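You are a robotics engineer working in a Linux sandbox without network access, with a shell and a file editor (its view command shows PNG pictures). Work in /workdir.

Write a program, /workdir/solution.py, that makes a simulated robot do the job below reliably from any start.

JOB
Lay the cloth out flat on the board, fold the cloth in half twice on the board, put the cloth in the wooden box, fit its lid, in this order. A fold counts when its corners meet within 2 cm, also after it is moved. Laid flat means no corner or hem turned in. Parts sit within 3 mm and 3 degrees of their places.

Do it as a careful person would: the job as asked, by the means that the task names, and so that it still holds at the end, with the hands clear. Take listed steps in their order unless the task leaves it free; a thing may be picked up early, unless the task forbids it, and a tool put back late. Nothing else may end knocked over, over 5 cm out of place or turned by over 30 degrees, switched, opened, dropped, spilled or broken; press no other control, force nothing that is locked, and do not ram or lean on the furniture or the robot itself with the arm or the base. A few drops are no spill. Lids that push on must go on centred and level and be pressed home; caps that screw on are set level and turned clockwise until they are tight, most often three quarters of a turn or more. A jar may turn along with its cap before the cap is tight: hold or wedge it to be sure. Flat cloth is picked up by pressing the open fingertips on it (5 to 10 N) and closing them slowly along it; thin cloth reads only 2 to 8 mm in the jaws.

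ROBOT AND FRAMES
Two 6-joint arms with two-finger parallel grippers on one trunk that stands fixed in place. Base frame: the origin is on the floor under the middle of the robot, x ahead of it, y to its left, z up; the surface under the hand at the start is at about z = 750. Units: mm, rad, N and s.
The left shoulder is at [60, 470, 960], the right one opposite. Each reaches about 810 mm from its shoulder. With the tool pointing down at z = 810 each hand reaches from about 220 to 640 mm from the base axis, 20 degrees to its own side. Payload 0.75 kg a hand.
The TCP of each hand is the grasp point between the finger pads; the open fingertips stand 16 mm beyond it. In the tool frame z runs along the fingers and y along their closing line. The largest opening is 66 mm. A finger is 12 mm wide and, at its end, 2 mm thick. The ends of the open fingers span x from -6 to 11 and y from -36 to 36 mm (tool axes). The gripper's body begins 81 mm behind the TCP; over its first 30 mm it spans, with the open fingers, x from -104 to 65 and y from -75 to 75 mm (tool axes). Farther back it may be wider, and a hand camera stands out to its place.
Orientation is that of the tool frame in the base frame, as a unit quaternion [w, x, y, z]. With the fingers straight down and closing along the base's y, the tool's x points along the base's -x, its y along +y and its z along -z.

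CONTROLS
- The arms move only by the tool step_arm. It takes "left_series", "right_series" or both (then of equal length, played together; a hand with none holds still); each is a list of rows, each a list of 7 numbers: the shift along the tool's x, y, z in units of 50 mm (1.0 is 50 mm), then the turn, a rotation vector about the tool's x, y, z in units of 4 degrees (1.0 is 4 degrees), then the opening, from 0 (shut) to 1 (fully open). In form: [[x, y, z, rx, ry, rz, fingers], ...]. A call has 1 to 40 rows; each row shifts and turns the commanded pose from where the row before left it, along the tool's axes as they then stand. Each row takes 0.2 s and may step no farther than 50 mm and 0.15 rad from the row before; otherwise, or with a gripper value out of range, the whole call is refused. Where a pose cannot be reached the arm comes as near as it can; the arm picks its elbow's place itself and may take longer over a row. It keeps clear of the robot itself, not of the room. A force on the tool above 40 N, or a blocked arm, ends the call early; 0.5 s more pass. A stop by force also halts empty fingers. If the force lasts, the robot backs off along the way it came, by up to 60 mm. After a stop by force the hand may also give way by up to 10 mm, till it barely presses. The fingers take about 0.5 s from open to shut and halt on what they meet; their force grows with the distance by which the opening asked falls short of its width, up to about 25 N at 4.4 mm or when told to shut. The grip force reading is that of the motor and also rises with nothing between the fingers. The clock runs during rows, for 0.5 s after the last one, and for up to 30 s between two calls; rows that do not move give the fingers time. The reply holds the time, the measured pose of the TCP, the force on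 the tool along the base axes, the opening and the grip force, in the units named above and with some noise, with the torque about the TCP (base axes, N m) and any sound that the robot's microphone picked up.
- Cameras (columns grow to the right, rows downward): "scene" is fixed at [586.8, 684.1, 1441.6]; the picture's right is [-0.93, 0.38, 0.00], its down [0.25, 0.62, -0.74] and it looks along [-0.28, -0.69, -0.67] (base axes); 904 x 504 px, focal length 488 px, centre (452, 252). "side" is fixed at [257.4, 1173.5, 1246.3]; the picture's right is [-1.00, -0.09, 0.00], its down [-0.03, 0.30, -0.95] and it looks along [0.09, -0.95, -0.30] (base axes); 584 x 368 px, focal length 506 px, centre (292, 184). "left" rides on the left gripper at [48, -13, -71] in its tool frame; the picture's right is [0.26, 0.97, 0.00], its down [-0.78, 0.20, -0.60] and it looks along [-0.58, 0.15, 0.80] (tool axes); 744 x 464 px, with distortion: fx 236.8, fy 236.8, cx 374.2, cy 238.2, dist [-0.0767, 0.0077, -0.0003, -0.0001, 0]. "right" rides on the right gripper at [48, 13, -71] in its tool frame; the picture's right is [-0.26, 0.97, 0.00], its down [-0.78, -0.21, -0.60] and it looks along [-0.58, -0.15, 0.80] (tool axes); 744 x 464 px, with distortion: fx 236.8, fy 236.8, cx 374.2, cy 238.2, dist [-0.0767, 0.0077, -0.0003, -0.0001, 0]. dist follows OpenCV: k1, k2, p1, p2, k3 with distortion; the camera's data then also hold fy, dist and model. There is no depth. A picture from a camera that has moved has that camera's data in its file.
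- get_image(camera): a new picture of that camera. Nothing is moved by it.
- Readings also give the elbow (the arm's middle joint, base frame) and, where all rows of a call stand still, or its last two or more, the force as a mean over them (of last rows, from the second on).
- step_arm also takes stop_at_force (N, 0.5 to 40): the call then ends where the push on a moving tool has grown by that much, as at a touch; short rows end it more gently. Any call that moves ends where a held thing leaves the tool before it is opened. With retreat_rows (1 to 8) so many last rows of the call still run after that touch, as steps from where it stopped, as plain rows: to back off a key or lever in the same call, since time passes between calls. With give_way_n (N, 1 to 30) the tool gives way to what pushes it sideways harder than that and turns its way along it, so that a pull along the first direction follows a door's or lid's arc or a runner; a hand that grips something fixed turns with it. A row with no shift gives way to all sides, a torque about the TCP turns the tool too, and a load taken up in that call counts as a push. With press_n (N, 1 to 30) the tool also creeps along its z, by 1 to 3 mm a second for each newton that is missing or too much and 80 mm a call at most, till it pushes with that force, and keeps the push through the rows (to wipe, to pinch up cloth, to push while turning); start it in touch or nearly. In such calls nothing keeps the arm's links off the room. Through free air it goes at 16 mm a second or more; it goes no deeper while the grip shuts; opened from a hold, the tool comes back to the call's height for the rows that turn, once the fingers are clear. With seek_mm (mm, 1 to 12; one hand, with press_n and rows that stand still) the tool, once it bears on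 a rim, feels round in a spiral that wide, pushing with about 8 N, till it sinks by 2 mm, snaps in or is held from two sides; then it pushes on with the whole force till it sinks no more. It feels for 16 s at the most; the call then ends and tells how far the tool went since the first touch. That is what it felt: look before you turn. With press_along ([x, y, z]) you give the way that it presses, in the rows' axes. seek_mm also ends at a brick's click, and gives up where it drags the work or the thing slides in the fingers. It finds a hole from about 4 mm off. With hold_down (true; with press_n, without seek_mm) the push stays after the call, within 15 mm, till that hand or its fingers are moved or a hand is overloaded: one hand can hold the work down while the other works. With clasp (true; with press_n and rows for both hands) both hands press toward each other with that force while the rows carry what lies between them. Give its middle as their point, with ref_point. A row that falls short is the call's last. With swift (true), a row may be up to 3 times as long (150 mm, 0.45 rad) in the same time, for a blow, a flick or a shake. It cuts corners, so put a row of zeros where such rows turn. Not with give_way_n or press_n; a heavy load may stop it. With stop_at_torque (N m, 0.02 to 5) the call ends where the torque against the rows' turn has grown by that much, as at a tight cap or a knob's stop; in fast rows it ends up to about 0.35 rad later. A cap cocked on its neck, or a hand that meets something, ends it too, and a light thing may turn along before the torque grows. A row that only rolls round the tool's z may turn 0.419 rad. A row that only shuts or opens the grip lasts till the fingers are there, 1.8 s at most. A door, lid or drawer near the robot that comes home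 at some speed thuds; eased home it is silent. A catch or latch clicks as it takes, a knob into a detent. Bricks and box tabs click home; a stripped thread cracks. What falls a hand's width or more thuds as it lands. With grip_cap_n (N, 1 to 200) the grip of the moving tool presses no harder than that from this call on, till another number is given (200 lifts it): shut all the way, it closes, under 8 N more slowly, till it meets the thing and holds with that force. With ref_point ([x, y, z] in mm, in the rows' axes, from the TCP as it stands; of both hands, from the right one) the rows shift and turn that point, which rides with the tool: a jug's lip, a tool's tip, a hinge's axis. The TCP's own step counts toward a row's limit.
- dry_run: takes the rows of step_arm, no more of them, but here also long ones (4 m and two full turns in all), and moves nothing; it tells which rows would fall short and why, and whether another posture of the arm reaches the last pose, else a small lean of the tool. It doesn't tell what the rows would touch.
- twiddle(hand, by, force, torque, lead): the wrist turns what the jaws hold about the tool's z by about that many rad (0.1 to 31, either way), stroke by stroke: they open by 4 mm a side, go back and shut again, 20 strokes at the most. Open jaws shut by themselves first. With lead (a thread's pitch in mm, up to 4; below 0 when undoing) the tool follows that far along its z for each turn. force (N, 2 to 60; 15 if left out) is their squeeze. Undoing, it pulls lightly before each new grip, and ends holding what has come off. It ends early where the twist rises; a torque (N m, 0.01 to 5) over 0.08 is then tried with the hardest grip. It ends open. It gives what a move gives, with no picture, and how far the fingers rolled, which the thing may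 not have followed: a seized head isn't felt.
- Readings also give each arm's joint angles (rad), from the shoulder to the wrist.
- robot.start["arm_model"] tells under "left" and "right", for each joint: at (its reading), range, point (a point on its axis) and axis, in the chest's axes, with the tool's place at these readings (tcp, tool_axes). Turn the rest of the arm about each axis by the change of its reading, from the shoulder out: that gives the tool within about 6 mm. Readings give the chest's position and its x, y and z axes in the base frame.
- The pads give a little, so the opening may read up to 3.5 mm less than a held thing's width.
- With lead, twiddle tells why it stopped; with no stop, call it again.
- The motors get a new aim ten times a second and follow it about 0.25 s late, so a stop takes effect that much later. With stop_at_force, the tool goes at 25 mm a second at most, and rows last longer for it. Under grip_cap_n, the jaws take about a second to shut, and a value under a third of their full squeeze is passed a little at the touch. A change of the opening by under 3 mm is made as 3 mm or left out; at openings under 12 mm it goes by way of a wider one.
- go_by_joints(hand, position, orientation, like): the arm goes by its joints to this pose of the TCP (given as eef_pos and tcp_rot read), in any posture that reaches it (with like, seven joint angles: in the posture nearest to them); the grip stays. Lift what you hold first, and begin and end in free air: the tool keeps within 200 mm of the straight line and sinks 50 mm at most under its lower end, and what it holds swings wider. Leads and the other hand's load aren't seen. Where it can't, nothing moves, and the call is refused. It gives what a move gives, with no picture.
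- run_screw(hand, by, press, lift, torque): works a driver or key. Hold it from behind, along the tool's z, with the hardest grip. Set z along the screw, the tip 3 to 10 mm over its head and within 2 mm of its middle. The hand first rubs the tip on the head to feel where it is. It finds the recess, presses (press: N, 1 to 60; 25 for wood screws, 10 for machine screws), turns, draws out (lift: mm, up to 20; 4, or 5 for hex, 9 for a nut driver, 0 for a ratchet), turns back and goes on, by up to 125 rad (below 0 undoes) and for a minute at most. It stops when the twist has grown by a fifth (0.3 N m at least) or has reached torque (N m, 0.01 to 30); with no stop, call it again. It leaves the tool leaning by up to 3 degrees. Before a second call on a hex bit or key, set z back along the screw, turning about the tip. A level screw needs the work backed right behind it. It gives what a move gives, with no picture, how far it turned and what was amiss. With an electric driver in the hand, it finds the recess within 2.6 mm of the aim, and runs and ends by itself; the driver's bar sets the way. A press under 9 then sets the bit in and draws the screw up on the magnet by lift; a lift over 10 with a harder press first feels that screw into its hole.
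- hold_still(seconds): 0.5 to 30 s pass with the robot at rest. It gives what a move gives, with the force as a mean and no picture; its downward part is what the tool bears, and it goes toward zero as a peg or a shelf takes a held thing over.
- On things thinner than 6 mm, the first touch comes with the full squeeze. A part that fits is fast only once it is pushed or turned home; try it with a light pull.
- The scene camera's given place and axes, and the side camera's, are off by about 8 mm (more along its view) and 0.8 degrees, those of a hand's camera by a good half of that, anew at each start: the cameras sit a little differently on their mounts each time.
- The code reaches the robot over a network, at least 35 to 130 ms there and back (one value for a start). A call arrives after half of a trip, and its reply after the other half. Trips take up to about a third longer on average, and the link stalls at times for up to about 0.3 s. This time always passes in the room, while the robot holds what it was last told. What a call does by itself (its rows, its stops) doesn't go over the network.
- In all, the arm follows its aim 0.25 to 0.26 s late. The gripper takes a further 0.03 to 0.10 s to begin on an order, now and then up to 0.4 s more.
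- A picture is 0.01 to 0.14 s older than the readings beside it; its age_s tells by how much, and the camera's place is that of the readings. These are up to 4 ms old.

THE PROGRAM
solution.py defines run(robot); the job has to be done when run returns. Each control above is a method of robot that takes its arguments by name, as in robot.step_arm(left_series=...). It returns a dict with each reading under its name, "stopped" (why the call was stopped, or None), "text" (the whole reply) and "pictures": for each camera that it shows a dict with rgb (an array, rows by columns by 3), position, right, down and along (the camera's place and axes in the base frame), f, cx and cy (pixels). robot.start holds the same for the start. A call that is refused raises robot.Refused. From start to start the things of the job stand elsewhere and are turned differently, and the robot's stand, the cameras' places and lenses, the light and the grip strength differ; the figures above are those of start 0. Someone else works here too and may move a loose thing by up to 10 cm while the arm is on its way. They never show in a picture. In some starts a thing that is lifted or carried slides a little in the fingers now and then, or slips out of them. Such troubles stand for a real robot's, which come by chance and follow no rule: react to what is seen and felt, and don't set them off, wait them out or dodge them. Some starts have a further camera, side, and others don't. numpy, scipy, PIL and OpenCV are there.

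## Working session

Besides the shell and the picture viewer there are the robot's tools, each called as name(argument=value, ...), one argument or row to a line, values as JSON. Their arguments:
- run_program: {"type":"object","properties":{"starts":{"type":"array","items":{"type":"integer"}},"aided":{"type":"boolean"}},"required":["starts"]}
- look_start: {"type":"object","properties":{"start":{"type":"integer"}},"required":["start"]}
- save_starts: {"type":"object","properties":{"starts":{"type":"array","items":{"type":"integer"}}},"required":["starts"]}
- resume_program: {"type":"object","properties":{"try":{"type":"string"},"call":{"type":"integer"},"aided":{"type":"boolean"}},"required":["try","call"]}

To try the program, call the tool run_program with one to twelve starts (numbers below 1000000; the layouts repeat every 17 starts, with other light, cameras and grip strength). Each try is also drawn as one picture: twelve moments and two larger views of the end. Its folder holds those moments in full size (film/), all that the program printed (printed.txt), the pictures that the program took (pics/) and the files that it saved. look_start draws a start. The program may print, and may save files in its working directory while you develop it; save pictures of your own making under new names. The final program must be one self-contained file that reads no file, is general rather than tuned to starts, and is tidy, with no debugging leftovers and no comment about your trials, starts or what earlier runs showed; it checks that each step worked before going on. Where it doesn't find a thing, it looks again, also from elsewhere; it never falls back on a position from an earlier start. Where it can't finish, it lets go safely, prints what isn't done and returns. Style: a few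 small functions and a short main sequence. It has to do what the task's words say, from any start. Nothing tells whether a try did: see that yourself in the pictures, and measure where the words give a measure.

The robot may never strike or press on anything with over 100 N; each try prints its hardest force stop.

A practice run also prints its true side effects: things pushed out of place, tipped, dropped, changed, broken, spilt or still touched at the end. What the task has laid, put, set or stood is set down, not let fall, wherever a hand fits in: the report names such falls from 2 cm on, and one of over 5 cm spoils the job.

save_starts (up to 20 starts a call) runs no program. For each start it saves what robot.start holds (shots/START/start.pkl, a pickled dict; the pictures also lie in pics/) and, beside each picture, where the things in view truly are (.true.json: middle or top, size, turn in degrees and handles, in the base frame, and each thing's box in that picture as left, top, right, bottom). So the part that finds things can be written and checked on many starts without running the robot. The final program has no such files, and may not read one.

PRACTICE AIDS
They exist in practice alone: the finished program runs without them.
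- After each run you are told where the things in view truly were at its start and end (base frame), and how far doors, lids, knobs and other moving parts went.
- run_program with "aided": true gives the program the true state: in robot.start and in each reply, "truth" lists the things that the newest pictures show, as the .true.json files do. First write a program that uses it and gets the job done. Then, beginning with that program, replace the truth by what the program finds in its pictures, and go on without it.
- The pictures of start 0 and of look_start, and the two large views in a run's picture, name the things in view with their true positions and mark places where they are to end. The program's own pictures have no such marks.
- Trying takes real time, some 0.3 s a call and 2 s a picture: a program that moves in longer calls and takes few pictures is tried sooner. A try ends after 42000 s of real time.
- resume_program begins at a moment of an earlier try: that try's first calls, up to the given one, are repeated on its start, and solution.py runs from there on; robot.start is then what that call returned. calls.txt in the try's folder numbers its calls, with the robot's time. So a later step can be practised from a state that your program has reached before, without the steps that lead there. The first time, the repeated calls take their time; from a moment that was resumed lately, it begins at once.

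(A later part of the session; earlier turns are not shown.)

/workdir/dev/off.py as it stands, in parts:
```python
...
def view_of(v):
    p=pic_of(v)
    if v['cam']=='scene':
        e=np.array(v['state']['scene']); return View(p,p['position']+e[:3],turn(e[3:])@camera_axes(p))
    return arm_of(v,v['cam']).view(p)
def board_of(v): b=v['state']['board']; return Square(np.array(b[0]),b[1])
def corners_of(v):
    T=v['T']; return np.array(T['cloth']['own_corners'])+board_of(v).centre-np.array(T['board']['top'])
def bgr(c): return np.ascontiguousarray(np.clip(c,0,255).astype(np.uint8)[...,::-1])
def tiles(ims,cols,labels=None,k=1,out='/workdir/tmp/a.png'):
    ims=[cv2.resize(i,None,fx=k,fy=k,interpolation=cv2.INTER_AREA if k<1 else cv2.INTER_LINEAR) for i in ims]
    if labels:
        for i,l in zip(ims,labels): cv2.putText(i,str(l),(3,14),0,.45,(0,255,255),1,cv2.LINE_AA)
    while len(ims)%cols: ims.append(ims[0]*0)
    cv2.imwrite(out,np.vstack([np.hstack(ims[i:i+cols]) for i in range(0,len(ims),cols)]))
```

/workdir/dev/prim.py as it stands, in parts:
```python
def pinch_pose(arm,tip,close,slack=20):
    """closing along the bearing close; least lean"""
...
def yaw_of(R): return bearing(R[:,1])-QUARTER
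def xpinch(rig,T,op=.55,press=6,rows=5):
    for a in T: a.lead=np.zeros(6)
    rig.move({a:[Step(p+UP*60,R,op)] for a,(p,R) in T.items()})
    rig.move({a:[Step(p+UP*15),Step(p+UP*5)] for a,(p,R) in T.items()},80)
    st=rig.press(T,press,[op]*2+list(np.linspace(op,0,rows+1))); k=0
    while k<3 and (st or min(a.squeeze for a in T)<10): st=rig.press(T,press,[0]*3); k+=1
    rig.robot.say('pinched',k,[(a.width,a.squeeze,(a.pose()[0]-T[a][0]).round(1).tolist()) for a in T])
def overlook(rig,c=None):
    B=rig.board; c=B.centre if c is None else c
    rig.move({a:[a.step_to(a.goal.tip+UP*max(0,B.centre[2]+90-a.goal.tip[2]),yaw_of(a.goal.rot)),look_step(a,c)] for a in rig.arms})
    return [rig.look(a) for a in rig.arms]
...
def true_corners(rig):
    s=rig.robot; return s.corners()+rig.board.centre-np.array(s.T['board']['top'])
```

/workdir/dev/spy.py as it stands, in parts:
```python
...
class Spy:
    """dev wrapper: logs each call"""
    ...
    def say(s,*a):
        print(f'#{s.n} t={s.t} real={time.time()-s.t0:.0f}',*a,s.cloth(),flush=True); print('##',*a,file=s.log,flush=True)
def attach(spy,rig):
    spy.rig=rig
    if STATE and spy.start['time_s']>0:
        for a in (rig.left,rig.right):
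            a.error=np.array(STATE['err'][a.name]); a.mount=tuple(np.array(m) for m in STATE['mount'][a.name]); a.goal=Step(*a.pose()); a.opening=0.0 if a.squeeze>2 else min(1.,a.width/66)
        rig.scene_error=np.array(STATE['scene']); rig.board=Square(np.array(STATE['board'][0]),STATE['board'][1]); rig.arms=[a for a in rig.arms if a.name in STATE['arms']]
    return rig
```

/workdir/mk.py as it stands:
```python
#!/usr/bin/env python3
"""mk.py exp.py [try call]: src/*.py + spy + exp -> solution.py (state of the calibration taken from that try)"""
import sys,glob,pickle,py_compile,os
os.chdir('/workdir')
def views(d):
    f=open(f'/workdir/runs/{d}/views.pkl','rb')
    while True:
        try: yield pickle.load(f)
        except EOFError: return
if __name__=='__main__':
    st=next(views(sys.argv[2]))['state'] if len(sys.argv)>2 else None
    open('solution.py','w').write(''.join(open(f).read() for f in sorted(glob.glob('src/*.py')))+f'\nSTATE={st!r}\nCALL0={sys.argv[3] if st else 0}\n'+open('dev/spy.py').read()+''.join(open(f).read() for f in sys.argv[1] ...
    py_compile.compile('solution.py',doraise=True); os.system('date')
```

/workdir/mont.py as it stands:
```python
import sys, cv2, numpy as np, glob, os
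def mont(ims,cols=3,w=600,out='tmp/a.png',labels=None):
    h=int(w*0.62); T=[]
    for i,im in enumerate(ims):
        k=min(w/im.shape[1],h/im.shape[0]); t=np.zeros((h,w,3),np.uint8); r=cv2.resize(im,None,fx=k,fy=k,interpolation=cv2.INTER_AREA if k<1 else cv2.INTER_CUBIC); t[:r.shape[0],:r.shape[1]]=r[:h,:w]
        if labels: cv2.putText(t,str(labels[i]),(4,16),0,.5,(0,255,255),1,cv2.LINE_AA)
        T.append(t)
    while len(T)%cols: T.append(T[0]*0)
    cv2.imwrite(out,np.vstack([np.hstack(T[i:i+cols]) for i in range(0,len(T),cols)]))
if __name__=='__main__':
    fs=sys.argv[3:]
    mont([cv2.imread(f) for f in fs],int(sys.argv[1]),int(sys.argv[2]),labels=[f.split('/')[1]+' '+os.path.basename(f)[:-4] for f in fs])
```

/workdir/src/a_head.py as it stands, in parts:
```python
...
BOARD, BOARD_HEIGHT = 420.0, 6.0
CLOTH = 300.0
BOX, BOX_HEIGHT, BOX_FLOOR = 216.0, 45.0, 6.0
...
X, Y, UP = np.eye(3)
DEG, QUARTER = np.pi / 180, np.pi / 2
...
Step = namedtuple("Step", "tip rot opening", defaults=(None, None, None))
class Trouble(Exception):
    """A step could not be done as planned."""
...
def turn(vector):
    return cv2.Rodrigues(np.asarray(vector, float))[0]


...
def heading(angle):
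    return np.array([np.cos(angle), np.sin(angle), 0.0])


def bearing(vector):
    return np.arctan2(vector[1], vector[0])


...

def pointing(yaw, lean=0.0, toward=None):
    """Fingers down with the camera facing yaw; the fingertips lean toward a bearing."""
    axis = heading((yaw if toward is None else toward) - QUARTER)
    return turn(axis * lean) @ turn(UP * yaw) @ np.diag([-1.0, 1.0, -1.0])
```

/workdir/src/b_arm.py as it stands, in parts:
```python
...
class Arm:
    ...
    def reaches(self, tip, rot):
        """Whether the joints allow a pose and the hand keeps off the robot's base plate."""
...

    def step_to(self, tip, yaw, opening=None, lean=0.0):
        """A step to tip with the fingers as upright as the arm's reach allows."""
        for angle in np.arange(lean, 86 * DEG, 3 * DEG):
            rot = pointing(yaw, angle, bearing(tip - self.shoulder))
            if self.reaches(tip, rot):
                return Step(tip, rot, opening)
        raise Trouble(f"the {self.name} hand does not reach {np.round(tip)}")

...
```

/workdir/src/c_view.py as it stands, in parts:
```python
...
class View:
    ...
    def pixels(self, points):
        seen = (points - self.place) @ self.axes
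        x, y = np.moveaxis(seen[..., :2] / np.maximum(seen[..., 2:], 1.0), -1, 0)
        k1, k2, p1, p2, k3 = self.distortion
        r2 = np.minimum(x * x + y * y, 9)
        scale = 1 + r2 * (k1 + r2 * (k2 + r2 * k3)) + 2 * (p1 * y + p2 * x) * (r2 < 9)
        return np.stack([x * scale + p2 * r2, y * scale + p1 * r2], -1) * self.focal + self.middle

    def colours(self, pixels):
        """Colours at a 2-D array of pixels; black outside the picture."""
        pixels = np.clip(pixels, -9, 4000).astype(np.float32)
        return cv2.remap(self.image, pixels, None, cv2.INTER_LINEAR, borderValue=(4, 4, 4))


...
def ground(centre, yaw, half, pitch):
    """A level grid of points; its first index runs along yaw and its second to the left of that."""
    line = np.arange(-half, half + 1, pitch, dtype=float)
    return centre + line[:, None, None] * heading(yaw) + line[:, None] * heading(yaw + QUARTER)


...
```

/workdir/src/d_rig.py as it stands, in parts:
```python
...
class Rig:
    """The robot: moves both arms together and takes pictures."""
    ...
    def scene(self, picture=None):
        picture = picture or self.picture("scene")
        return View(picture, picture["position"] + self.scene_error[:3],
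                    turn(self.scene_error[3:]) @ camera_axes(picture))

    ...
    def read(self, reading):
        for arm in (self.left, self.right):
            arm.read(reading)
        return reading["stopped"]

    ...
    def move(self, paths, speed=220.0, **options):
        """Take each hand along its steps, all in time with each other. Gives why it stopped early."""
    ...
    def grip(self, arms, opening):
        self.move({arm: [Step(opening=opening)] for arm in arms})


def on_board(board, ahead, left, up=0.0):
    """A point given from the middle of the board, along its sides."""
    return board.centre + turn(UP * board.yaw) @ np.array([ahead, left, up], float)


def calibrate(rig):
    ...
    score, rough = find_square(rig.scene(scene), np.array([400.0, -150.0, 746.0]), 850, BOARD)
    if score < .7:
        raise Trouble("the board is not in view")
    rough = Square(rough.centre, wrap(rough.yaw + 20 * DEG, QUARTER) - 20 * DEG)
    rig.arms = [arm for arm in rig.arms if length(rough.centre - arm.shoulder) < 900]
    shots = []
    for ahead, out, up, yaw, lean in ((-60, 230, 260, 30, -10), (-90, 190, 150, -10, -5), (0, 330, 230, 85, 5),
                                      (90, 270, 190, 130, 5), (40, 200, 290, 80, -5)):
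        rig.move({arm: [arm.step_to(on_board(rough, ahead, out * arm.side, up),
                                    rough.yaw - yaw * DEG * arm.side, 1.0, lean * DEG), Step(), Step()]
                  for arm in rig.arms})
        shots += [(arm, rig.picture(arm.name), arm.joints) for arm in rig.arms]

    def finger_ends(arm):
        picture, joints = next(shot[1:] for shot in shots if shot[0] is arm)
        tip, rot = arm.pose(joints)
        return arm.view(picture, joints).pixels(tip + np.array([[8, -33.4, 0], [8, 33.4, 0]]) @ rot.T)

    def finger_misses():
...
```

View /workdir/tmp/a.png

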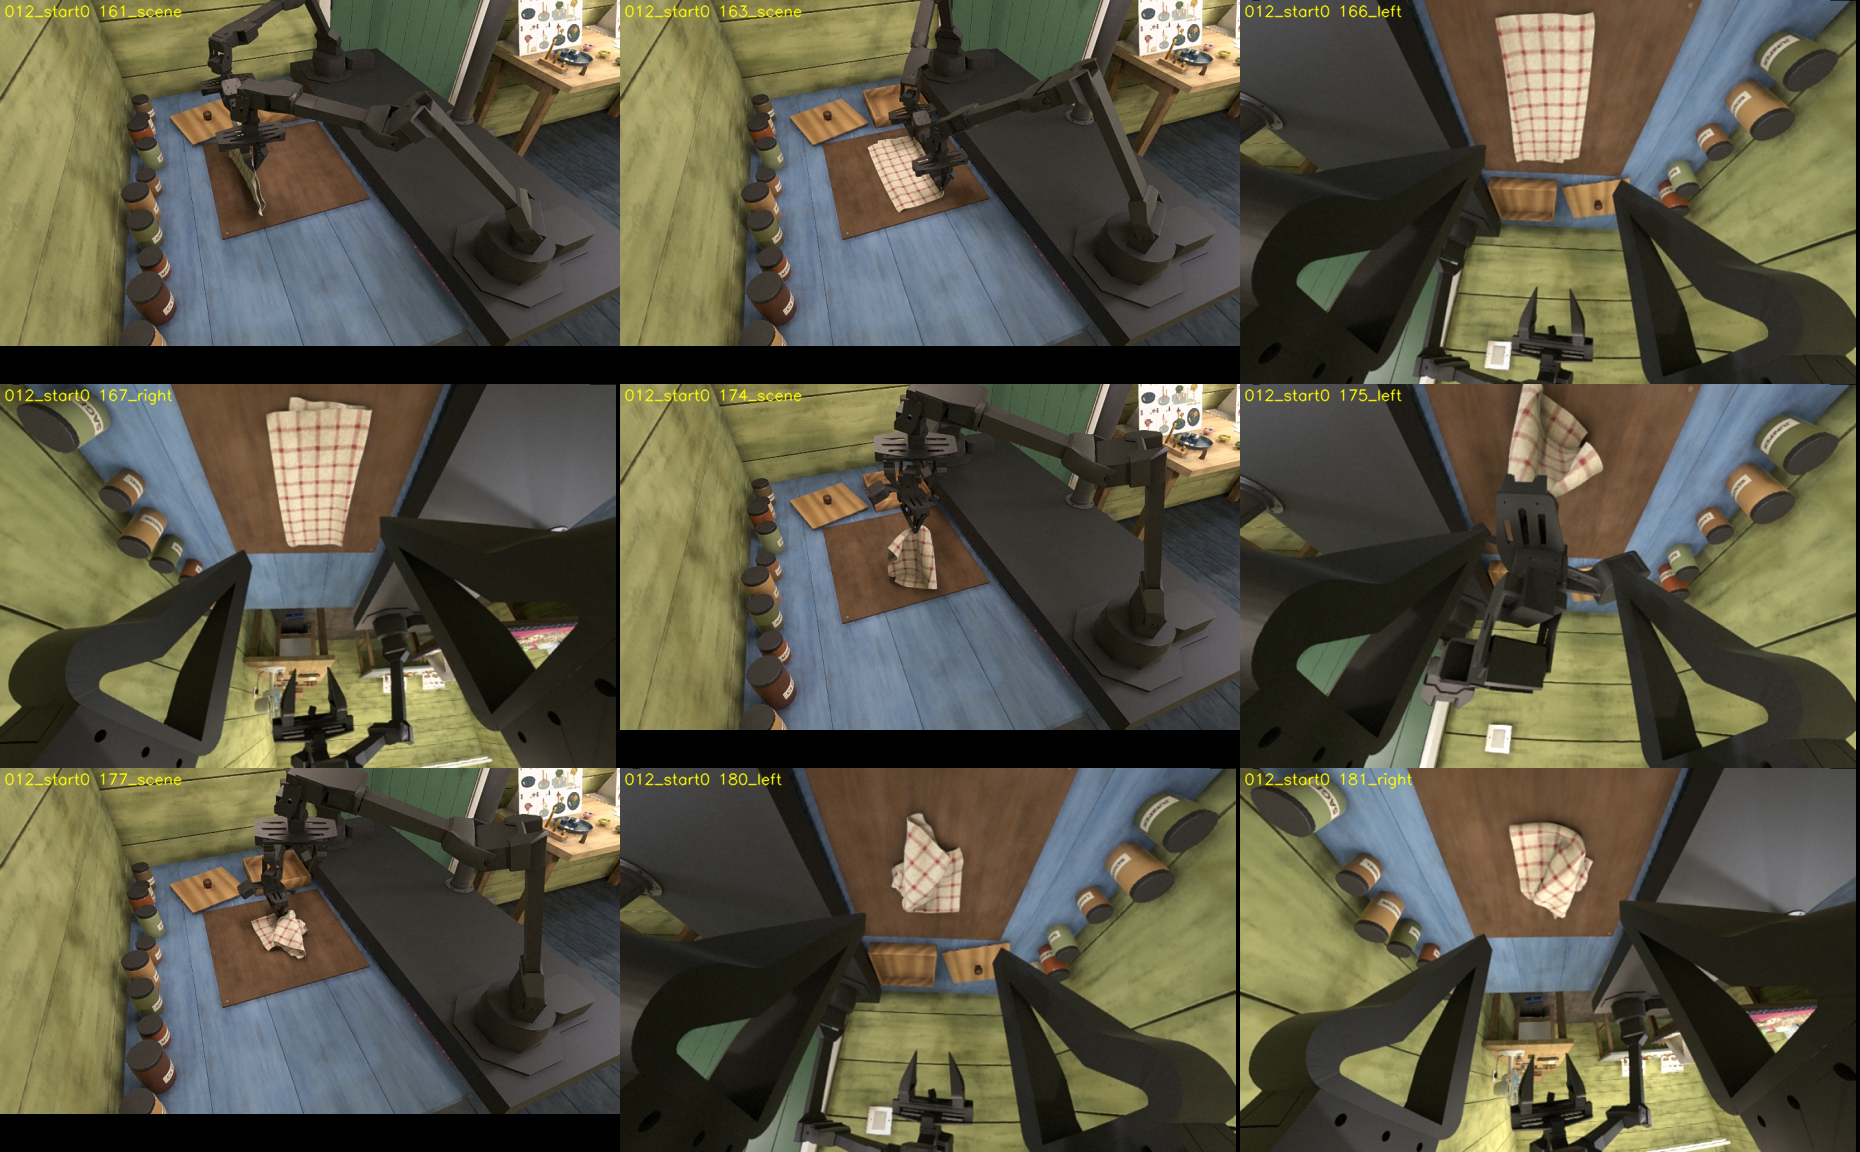

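```bash
cd /workdir
python3 - <<'E'
s=open('src/b_arm.py').read()
a=s.index("    def step_to"); b=s.index("        raise Trouble(f\"the {self.name} hand does not reach {np.round(tip)}")
s=s[:a]+'''    def step_to(self, tip, rot, opening=None):
        """A step to this pose, with the fingers leant outward as far as the arm's reach asks."""
        axis = heading(bearing(tip - self.shoulder) - QUARTER)
        for angle in np.arange(0, 76, 3) * DEG:
            if self.reaches(tip, turn(axis * angle) @ rot):
                return Step(tip, turn(axis * angle) @ rot, opening)
'''+s[b:]
open('src/b_arm.py','w').write(s)
s=open('src/d_rig.py').read()
s=s.replace('''        rig.move({arm: [arm.step_to(on_board(rough, ahead, out * arm.side, up),
                                    rough.yaw - yaw * DEG * arm.side, 1.0, lean * DEG), Step(), Step()]
                  for arm in rig.arms})''','''        rig.move({arm: [arm.step_to(on_board(rough, ahead, out * arm.side, up),
                                    pointing(rough.yaw - yaw * DEG * arm.side, lean * DEG), 1.0), Step(), Step()]
                  for arm in rig.arms})''')
open('src/d_rig.py','w').write(s)
s=open('src/a_head.py').read()
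a=s.index("def pointing")
s=s[:a]+'''def pointing(yaw, lean=0.0):
    """Fingers down with the camera facing yaw, and the fingertips leant that way."""
    return turn(UP * yaw) @ turn(-Y * lean) @ np.diag([-1.0, 1.0, -1.0])


'''
open('src/a_head.py','w').write(s)
s=open('dev/prim.py').read()
s=s.replace("yaw_of(a.goal.rot))","a.goal.rot)")
s+='''
def xlay(rig,T,mid,dyaw,way,K,v=130):
    m=np.mean([p for p,R in T.values()],0); Z=turn(UP*dyaw)
    return rig.move({a:[a.step_to(mid+Z@(p-m)+way*s+UP*h,Z@R) for s,h in K] for a,(p,R) in T.items()},v)
'''
open('dev/prim.py','w').write(s)
E
cat > dev/e9.py <<'E'
def run(robot):
    spy=Spy(robot); rig=attach(spy,Rig(spy)); B=rig.board; L,R=rig.left,rig.right; z=B.centre[2]
    c=true_corners(rig); c[:,2]=z; c=c[np.argsort(c[:,1])]
    P={R:c[:2].mean(0)+Y*22+X*14,L:c[2:].mean(0)-Y*22}; yaw=bearing(P[L]-P[R])-QUARTER
    T={a:(p,pinch_pose(a,p,yaw,0)) for a,p in P.items()}
    xpinch(rig,T,op=.7,rows=6,press=7)
    m=(P[L]+P[R])/2; xlay(rig,T,m,0,X,((0,60),(0,165))); spy.say('hang',L.width,R.width)
    w=heading(yaw+80*DEG); m=on_board(B,-10,20)
    xlay(rig,T,m,40*DEG,w,((-50,165),)); xlay(rig,T,m,80*DEG,w,((-115,160),)); rig.scene()
    xlay(rig,T,m,80*DEG,w,((-100,135),(-40,115),(10,85),(45,50),(65,12))); spy.say('laid',L.width,R.width)
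    rig.grip(T,.5); spy.say('open'); overlook(rig); spy.say('fold1')
    c=true_corners(rig); c[:,2]=z; c=c[np.argsort(c[:,0])]; yaw=bearing(c[2:].mean(0)-c[:2].mean(0)); n=heading(yaw+QUARTER)
    P={R:c.mean(0)+n*20,L:c.mean(0)+n*130}
    T={a:(p,pointing(yaw-a.side*QUARTER,30*DEG)) for a,p in P.items()}
    xpinch(rig,T,op=.8,rows=7,press=8); rig.scene()
    m=(P[L]+P[R])/2; w=-heading(yaw)
    xlay(rig,T,m,0,w,((-10,60),(-40,130),(-90,160))); spy.say('hang',L.width,R.width); rig.scene()
    xlay(rig,T,m,0,w,((-70,132),(-10,112),(40,85),(75,50),(95,14))); spy.say('laid',L.width,R.width); rig.scene()
    rig.grip(T,.5); spy.say('open'); overlook(rig); spy.say('fold2')
E
./mk.py dev/prim.py+dev/e9.py 008_start0 119
```

```text
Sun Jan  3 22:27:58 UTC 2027
```

resume_program(
  try="010_start0",
  call=119,
  aided=true,
)

```text
start 0: the program crashed; ended at 162 s after 8 calls; force stops 0; side effects: paste cloth is still touched; picture: runs/013_start0/film.png
truly, at the start (base frame, mm): cloth middle [456.0, 279.0, 765.0], its own corners [[426.0, 346.0, 745.0], [372.0, 281.0, 751.0], [552.0, 269.0, 745.0], [464.0, 349.0, 746.0]], 23% lying open; board top [398.0, -69.0, 750.0], turned -91.0 degrees; cloth box top [301.0, -417.0, 750.0], turned -91.0 degrees; wooden lid middle [562.0, -417.0, 766.0], turned -73.0 degrees; wooden box middle [301.0, -417.0, 767.0], turned -91.0 degrees
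truly, at the end (base frame, mm): cloth middle [419.0, -57.0, 753.0], its own corners [[281.0, -216.0, 751.0], [543.0, -199.0, 751.0], [552.0, 103.0, 751.0], [284.0, 99.0, 755.0]], 88% lying open; board top [398.0, -69.0, 750.0], turned -91.0 degrees; cloth box top [301.0, -417.0, 750.0], turned -91.0 degrees; wooden lid middle [562.0, -417.0, 766.0], turned -73.0 degrees; wooden box middle [301.0, -417.0, 767.0], turned -91.0 degrees; sage jar middle [760.0, -232.0, 791.0], turned -89.0 degrees; laurel jar middle [770.0, -107.0, 782.0], turned -91.0 degrees; juniper jar middle [780.0, 77.0, 791.0], turned -103.0 degrees; myrrh jar middle [768.0, 178.0, 782.0], turned -111.0 degrees; benzoin jar middle [786.0, -8.0, 799.0], turned -74.0 degrees; cassia jar middle [777.0, -320.0, 799.0], turned -110.0 degrees; clove jar middle [770.0, 273.0, 799.0], turned -96.0 degrees; orris jar middle [775.0, -419.0, 782.0], turned -103.0 degrees
Traceback (most recent call last):
  File "solution.py", line 502, in run
    xpinch(rig,T,op=.7,rows=6,press=7)
    ~~~~~~^^^^^^^^^^^^^^^^^^^^^^^^^^^^
  File "solution.py", line 479, in xpinch
    while k<3 and (st or min(a.squeeze for a in T)<10): st=rig.press(T,press,[0]*3); k+=1
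                                                           ~~~~~~~~~^^^^^^^^^^^^^^^
  File "solution.py", line 355, in press
    stopped = self.read(self.robot.step_arm(
                        ~~~~~~~~~~~~~~~~~~~^
  File "solution.py", line 447, in call
    a.read(r); o+=f"\n     {a.name[0]} {a.pose()[0]} e={a.pose()[0]-a.goal.tip} lag={np.degrees(a.aim-a.joints)} F={r[a.name+'_force']} w={a.width} g={a.squeeze}"
                                                                                                ~~~~~^~~~~~~~~
TypeError: unsupported operand type(s) for -: 'NoneType' and 'float'
```

```bash
cd /workdir && ./last 8 4 490
```

```text
(no output)
```

View /workdir/tmp/a.png

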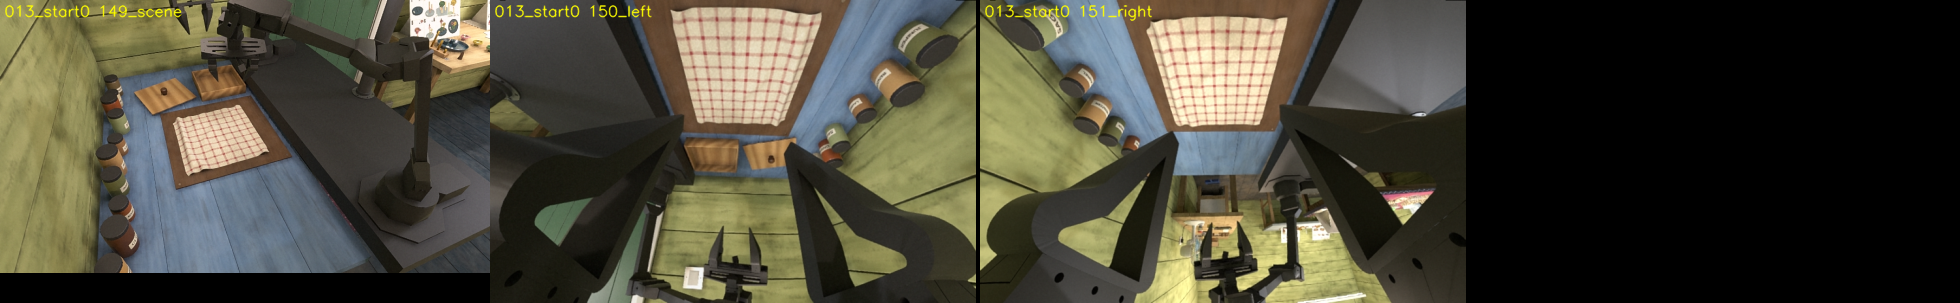

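```bash
cd /workdir && sed -i 's/ lag={np.degrees(a.aim-a.joints)}//' dev/spy.py && ./mk.py dev/prim.py+dev/e9.py 008_start0 119; ./lg 013_start0 124 130
```

```text
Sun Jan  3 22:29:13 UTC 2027
124 xpinch t=151.3 
 l [415.9 75.2 808.8] e=[-0.5 3.9 -0.4] F=[1.5, -1.0, 2.2] w=45.9 g=0.1
 r [422.2 -190.1 806.8] e=[-1.2 0.1 -2.4] F=[0.5, 1.9, 2.1] w=45.9 g=0.1
125 xpinch t=152.7 
 l [416.6 74.1 752.1] e=[0.2 2.8 -2.1] F=[0.8, -1.0, 2.3] w=45.9 g=0.1
 r [421.3 -191.8 752.6] e=[-2.2 -1.6 -1.6] F=[1.2, 0.6, 5.5] w=45.9 g=0.1
126 xpinch/press t=160.9 
 l [419.5 72.3 748.9] e=[3. 1. -5.3] F=[0.2, 0.2, 9.3] w=2.4 g=19.8
 r [422.9 -191. 752.6] e=[-0.6 -0.8 -1.6] F=[-3.5, -1.9, 8.9] w=6.3 g=3.2
```

resume_program(
  try="010_start0",
  call=119,
  aided=true,
)

```text
start 0: the program ran to its end; ended at 192 s after 32 calls; force stops 0; side effects: none; picture: runs/014_start0/film.png
truly, at the start (base frame, mm): cloth middle [456.0, 279.0, 765.0], its own corners [[426.0, 346.0, 745.0], [372.0, 281.0, 751.0], [552.0, 269.0, 745.0], [464.0, 349.0, 746.0]], 23% lying open; board top [398.0, -69.0, 750.0], turned -91.0 degrees; cloth box top [301.0, -417.0, 750.0], turned -91.0 degrees; wooden lid middle [562.0, -417.0, 766.0], turned -73.0 degrees; wooden box middle [301.0, -417.0, 767.0], turned -91.0 degrees
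truly, at the end (base frame, mm): cloth middle [364.0, -48.0, 758.0], its own corners [[436.0, -128.0, 752.0], [452.0, -88.0, 764.0], [403.0, -92.0, 751.0], [407.0, -142.0, 759.0]], 28% lying open; board top [398.0, -69.0, 750.0], turned -91.0 degrees; cloth box top [301.0, -417.0, 750.0], turned -91.0 degrees; wooden lid middle [562.0, -417.0, 766.0], turned -73.0 degrees; wooden box middle [301.0, -417.0, 767.0], turned -91.0 degrees
#126 t=156.1 real=17 pinched 0 [(2.1, 24.7, [0.4, -0.0, 3.6]), (2.4, 25.2, [2.3, 1.9, -0.8])] [[282, -217, 751], [545, -199, 751], [551, 104, 751], [284, 99, 755]] open=0.88 top=770.0
#129 t=159.9 real=33 hang 2.4 2.1 [[400, -215, 753], [402, -204, 756], [411, 101, 755], [408, 97, 755]] open=0.1 top=909.0
#133 t=166.8 real=61 laid 2.4 2.1 [[543, -138, 753], [529, -124, 759], [229, -97, 759], [231, -105, 756]] open=0.49 top=776.0
#134 t=169.0 real=71 open [[541, -142, 753], [528, -128, 759], [233, -107, 758], [235, -114, 755]] open=0.5 top=766.0
#137 t=172.8 real=77 fold1 [[541, -142, 753], [528, -128, 759], [233, -107, 758], [235, -114, 755]] open=0.5 top=766.0
#140 t=180.3 real=104 pinched 0 [(10.5, 23.8, [1.1, 0.7, 9.2]), (3.9, 25.0, [2.8, -1.0, 4.2])] [[525, -141, 751], [512, -127, 758], [252, -112, 757], [257, -118, 753]] open=0.45 top=773.0
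#144 t=184.4 real=131 hang 3.9 10.2 [[484, -126, 751], [482, -99, 760], [430, -93, 755], [474, -128, 769]] open=0.09 top=913.0
#146 t=187.8 real=143 laid 4.2 10.2 [[434, -128, 751], [451, -88, 765], [403, -92, 751], [405, -142, 761]] open=0.27 top=782.0
#148 t=189.4 real=149 open [[436, -128, 752], [452, -88, 764], [403, -92, 751], [406, -142, 760]] open=0.28 top=781.0
#151 t=192.2 real=154 fold2 [[436, -128, 752], [452, -88, 764], [403, -92, 751], [407, -142, 759]] open=0.28 top=781.0
```

```bash
cd /workdir && ./last 8 4 490
```

```text
(no output)
```

View /workdir/tmp/a.png

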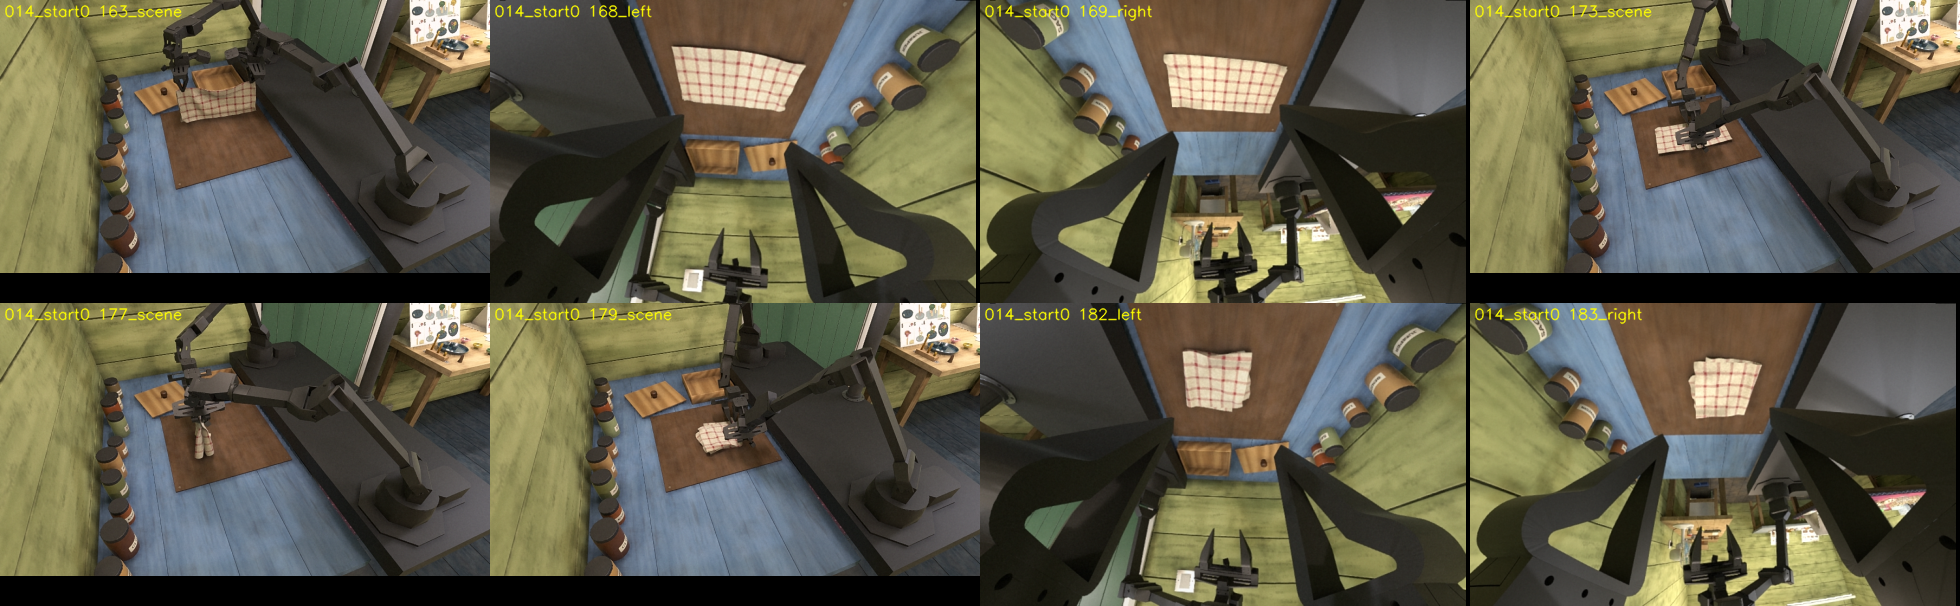

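```bash
cd /workdir && cat >> dev/off.py <<'E'
def top(v,half=190,pitch=.8,cen=None,mark=True):
    V=view_of(v); c=corners_of(v); B=board_of(v)
    if cen is None: cen=np.array(v['T']['cloth']['centre'])+B.centre-v['T']['board']['top']; cen[2]=B.centre[2]+2
    im=bgr(V.colours(V.pixels(ground(cen,0,half,pitch))))
    for i,p in enumerate(c):
        q=((p-cen)[:2]+half)/pitch
        if mark: cv2.circle(im,(int(q[1]),int(q[0])),2,(255,0,0),-1); cv2.putText(im,str(i),(int(q[1])+3,int(q[0])-3),0,.4,(0,200,0),1)
    return im
E
cat > tmp/v1.py <<'E'
exec(open('/workdir/dev/off.py').read())
V=[v for v in mk.views('010_start0') if v['n'] in(117,118)]+[v for v in mk.views('014_start0') if v['cam']!='scene']
V=V[0::2]+V[1::2]
tiles([top(v,180,.62) for v in V],3,[v['cam'] for v in V])
E
python3 tmp/v1.py
```

```text
(no output)
```

View /workdir/tmp/a.png

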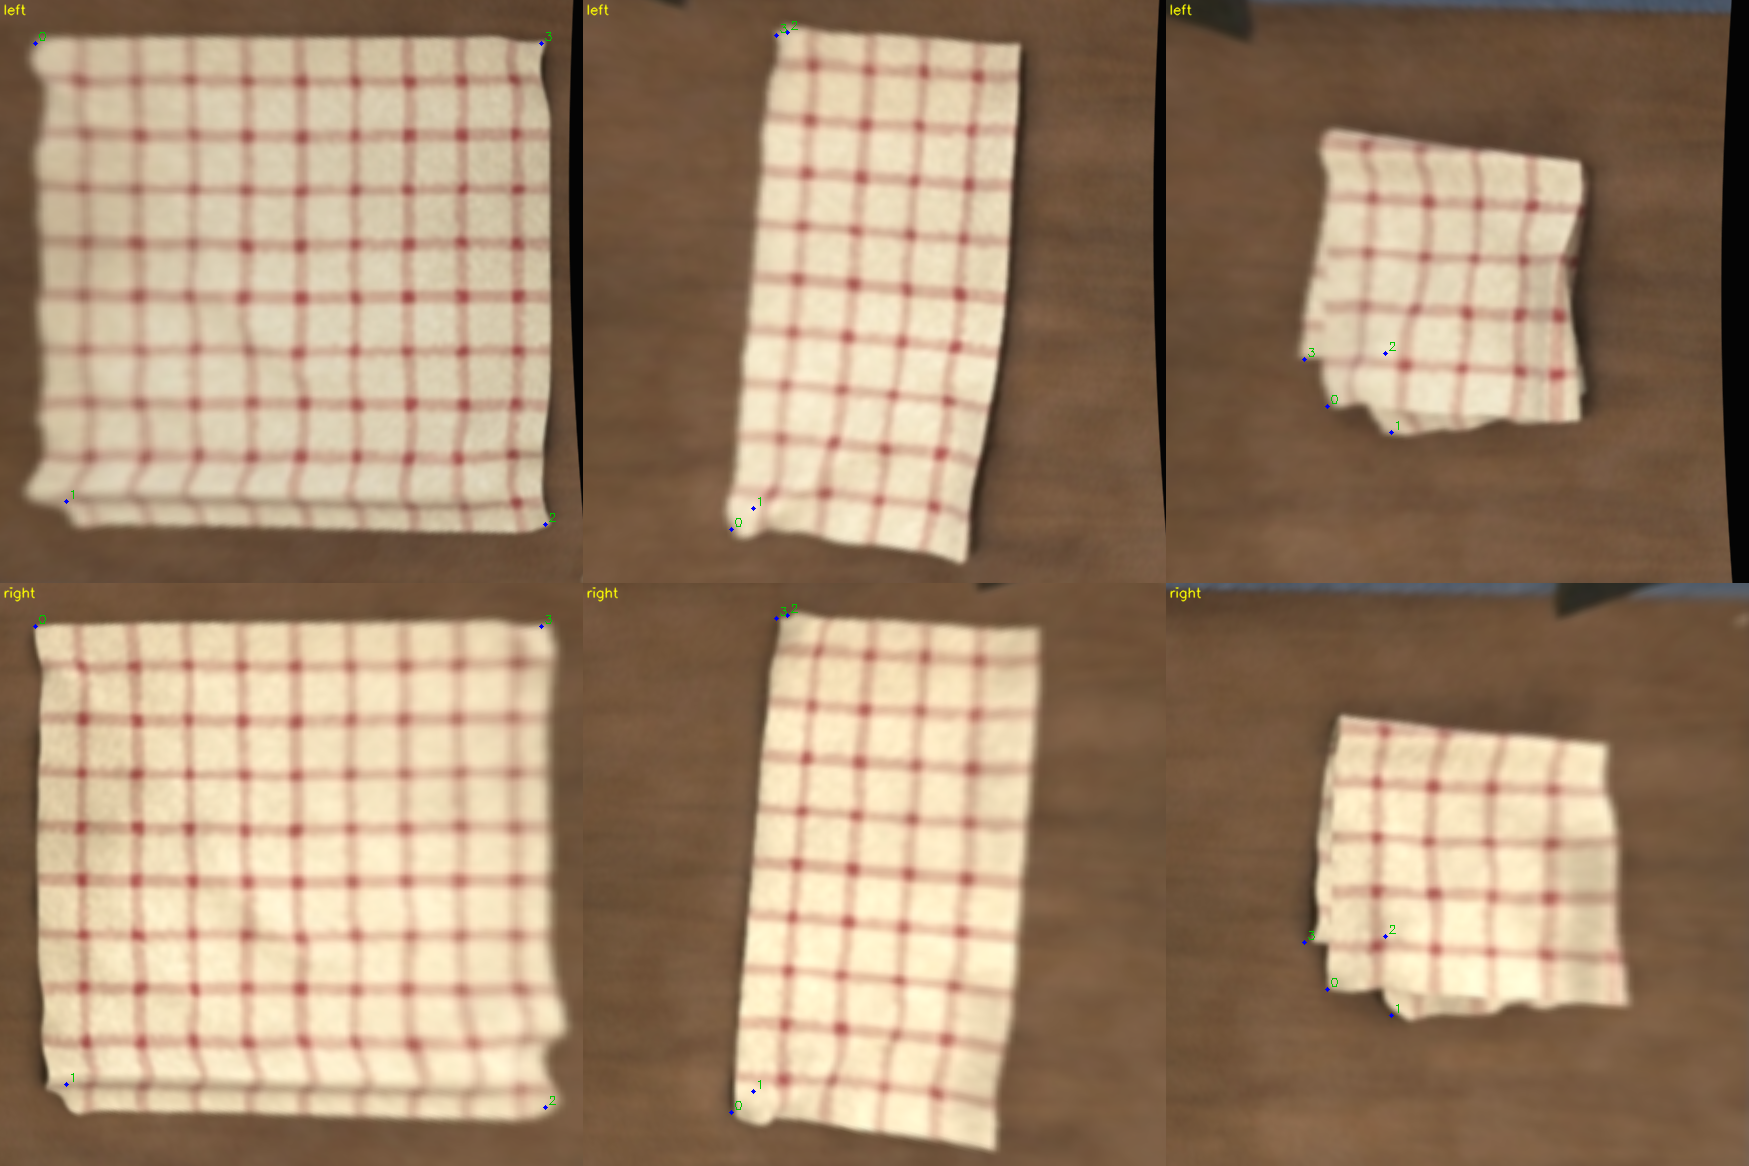

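```bash
cd /workdir
sed -i 's/^CLOTH = 300.0/CLOTH, CHECK = 315.0, 33.4/' src/a_head.py
cat > tmp/v1.py <<'E'
exec(open('/workdir/dev/off.py').read())
def col(V,p,h):
    c=V.colours(V.pixels(ground(p,0,h,2))).reshape(-1,3); c=np.median(c,0); return f"{c.astype(int)} w{np.log(c[0]/c[2]):5.2f} y{np.log(c[1]/c[2]):5.2f}"
for s in (0,1,2,3,5,6,7,8,9,11,13,16):
    A=list(mk.views(f'008_start{s}'))
    for v in [v for v in A if v['cam']=='left'][:1]+[v for v in A if v['cam']=='right'][1:2]:
        V=view_of(v); B=board_of(v); T=v['T']; c=np.array(T['cloth']['centre']); l=v['cam']=='left'
        print(s,v['cam'][0],'B',col(V,on_board(B,c[0]-B.centre[0]-70,180) if l else on_board(B,0,-150),15),'T',col(V,c+[-60,120,-20] if l else on_board(B,0,-520),15),'C',col(V,c,30),'' if l else 'W '+col(V,np.array(T['wooden lid']['centre']),50))
E
python3 tmp/v1.py
```

```text
0 l B [128  97  71] w 0.59 y 0.31 T [128 149 172] w-0.29 y-0.14 C [139 119  95] w 0.38 y 0.23 
0 r B [105  79  55] w 0.64 y 0.36 T [4 4 4] w 0.00 y 0.00 C [226 202 174] w 0.26 y 0.15 W [189 144  88] w 0.76 y 0.49
1 l B [130  99  76] w 0.54 y 0.26 T [105 125 150] w-0.35 y-0.18 C [145 125 104] w 0.33 y 0.18 
2 l B [118  94  72] w 0.49 y 0.26 T [ 82 101 120] w-0.38 y-0.17 C [141 131 115] w 0.21 y 0.14 
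2 r B [118  94  73] w 0.48 y 0.25 T [ 85 106 132] w-0.44 y-0.21 C [249 236 214] w 0.15 y 0.10 W [198 158 104] w 0.64 y 0.41
3 l B [152 117  82] w 0.61 y 0.35 T [111 137 153] w-0.32 y-0.11 C [165 151 117] w 0.35 y 0.26 
5 l B [130 104  80] w 0.48 y 0.26 T [108 137 163] w-0.41 y-0.17 C [159 147 127] w 0.23 y 0.15 
5 r B [109  86  66] w 0.49 y 0.25 T [4 4 4] w 0.00 y 0.00 C [237 219 200] w 0.17 y 0.09 W [181 142  94] w 0.66 y 0.42
6 l B [127  97  71] w 0.58 y 0.31 T [ 92 113 132] w-0.37 y-0.16 C [140 128 109] w 0.25 y 0.16 
7 l B [154 121  93] w 0.51 y 0.26 T [ 97 117 138] w-0.35 y-0.17 C [154 139 119] w 0.26 y 0.16 
7 r B [136 112  89] w 0.42 y 0.23 T [ 90 115 141] w-0.45 y-0.20 C [235 242 242] w-0.03 y-0.00 W [211 176 123] w 0.54 y 0.36
8 l B [163 121  87] w 0.63 y 0.33 T [114 134 152] w-0.29 y-0.13 C [180 160 133] w 0.30 y 0.19 
8 r B [133 102  78] w 0.53 y 0.27 T [4 4 4] w 0.00 y 0.00 C [121 106  91] w 0.29 y 0.16 W [215 170 114] w 0.63 y 0.40
9 l B [144 116  86] w 0.52 y 0.30 T [100 131 156] w-0.44 y-0.17 C [145 135 111] w 0.26 y 0.20 
9 r B [129 103  77] w 0.52 y 0.30 T [4 4 4] w 0.00 y 0.00 C [256 249 229] w 0.11 y 0.08 W [209 167 107] w 0.67 y 0.44
11 l B [150 125  99] w 0.41 y 0.24 T [120 156 189] w-0.45 y-0.19 C [178 172 149] w 0.18 y 0.14 
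11 r B [132 103  78] w 0.53 y 0.28 T [4 4 4] w 0.00 y 0.00 C [256 250 235] w 0.09 y 0.06 W [224 176 118] w 0.64 y 0.40
13 l B [175 137 103] w 0.53 y 0.29 T [107 132 158] w-0.39 y-0.18 C [164 145 123] w 0.29 y 0.17 
13 r B [140 111  84] w 0.51 y 0.28 T [4 4 4] w 0.00 y 0.00 C [257 257 249] w 0.03 y 0.03 W [228 182 118] w 0.65 y 0.43
16 l B [111  84  62] w 0.58 y 0.30 T [ 81 100 118] w-0.37 y-0.16 C [126 113  97] w 0.27 y 0.15 
16 r B [99 83 66] w 0.40 y 0.23 T [4 4 4] w 0.00 y 0.00 C [214 213 203] w 0.05 y 0.05 W [147 124  82] w 0.58 y 0.40
```

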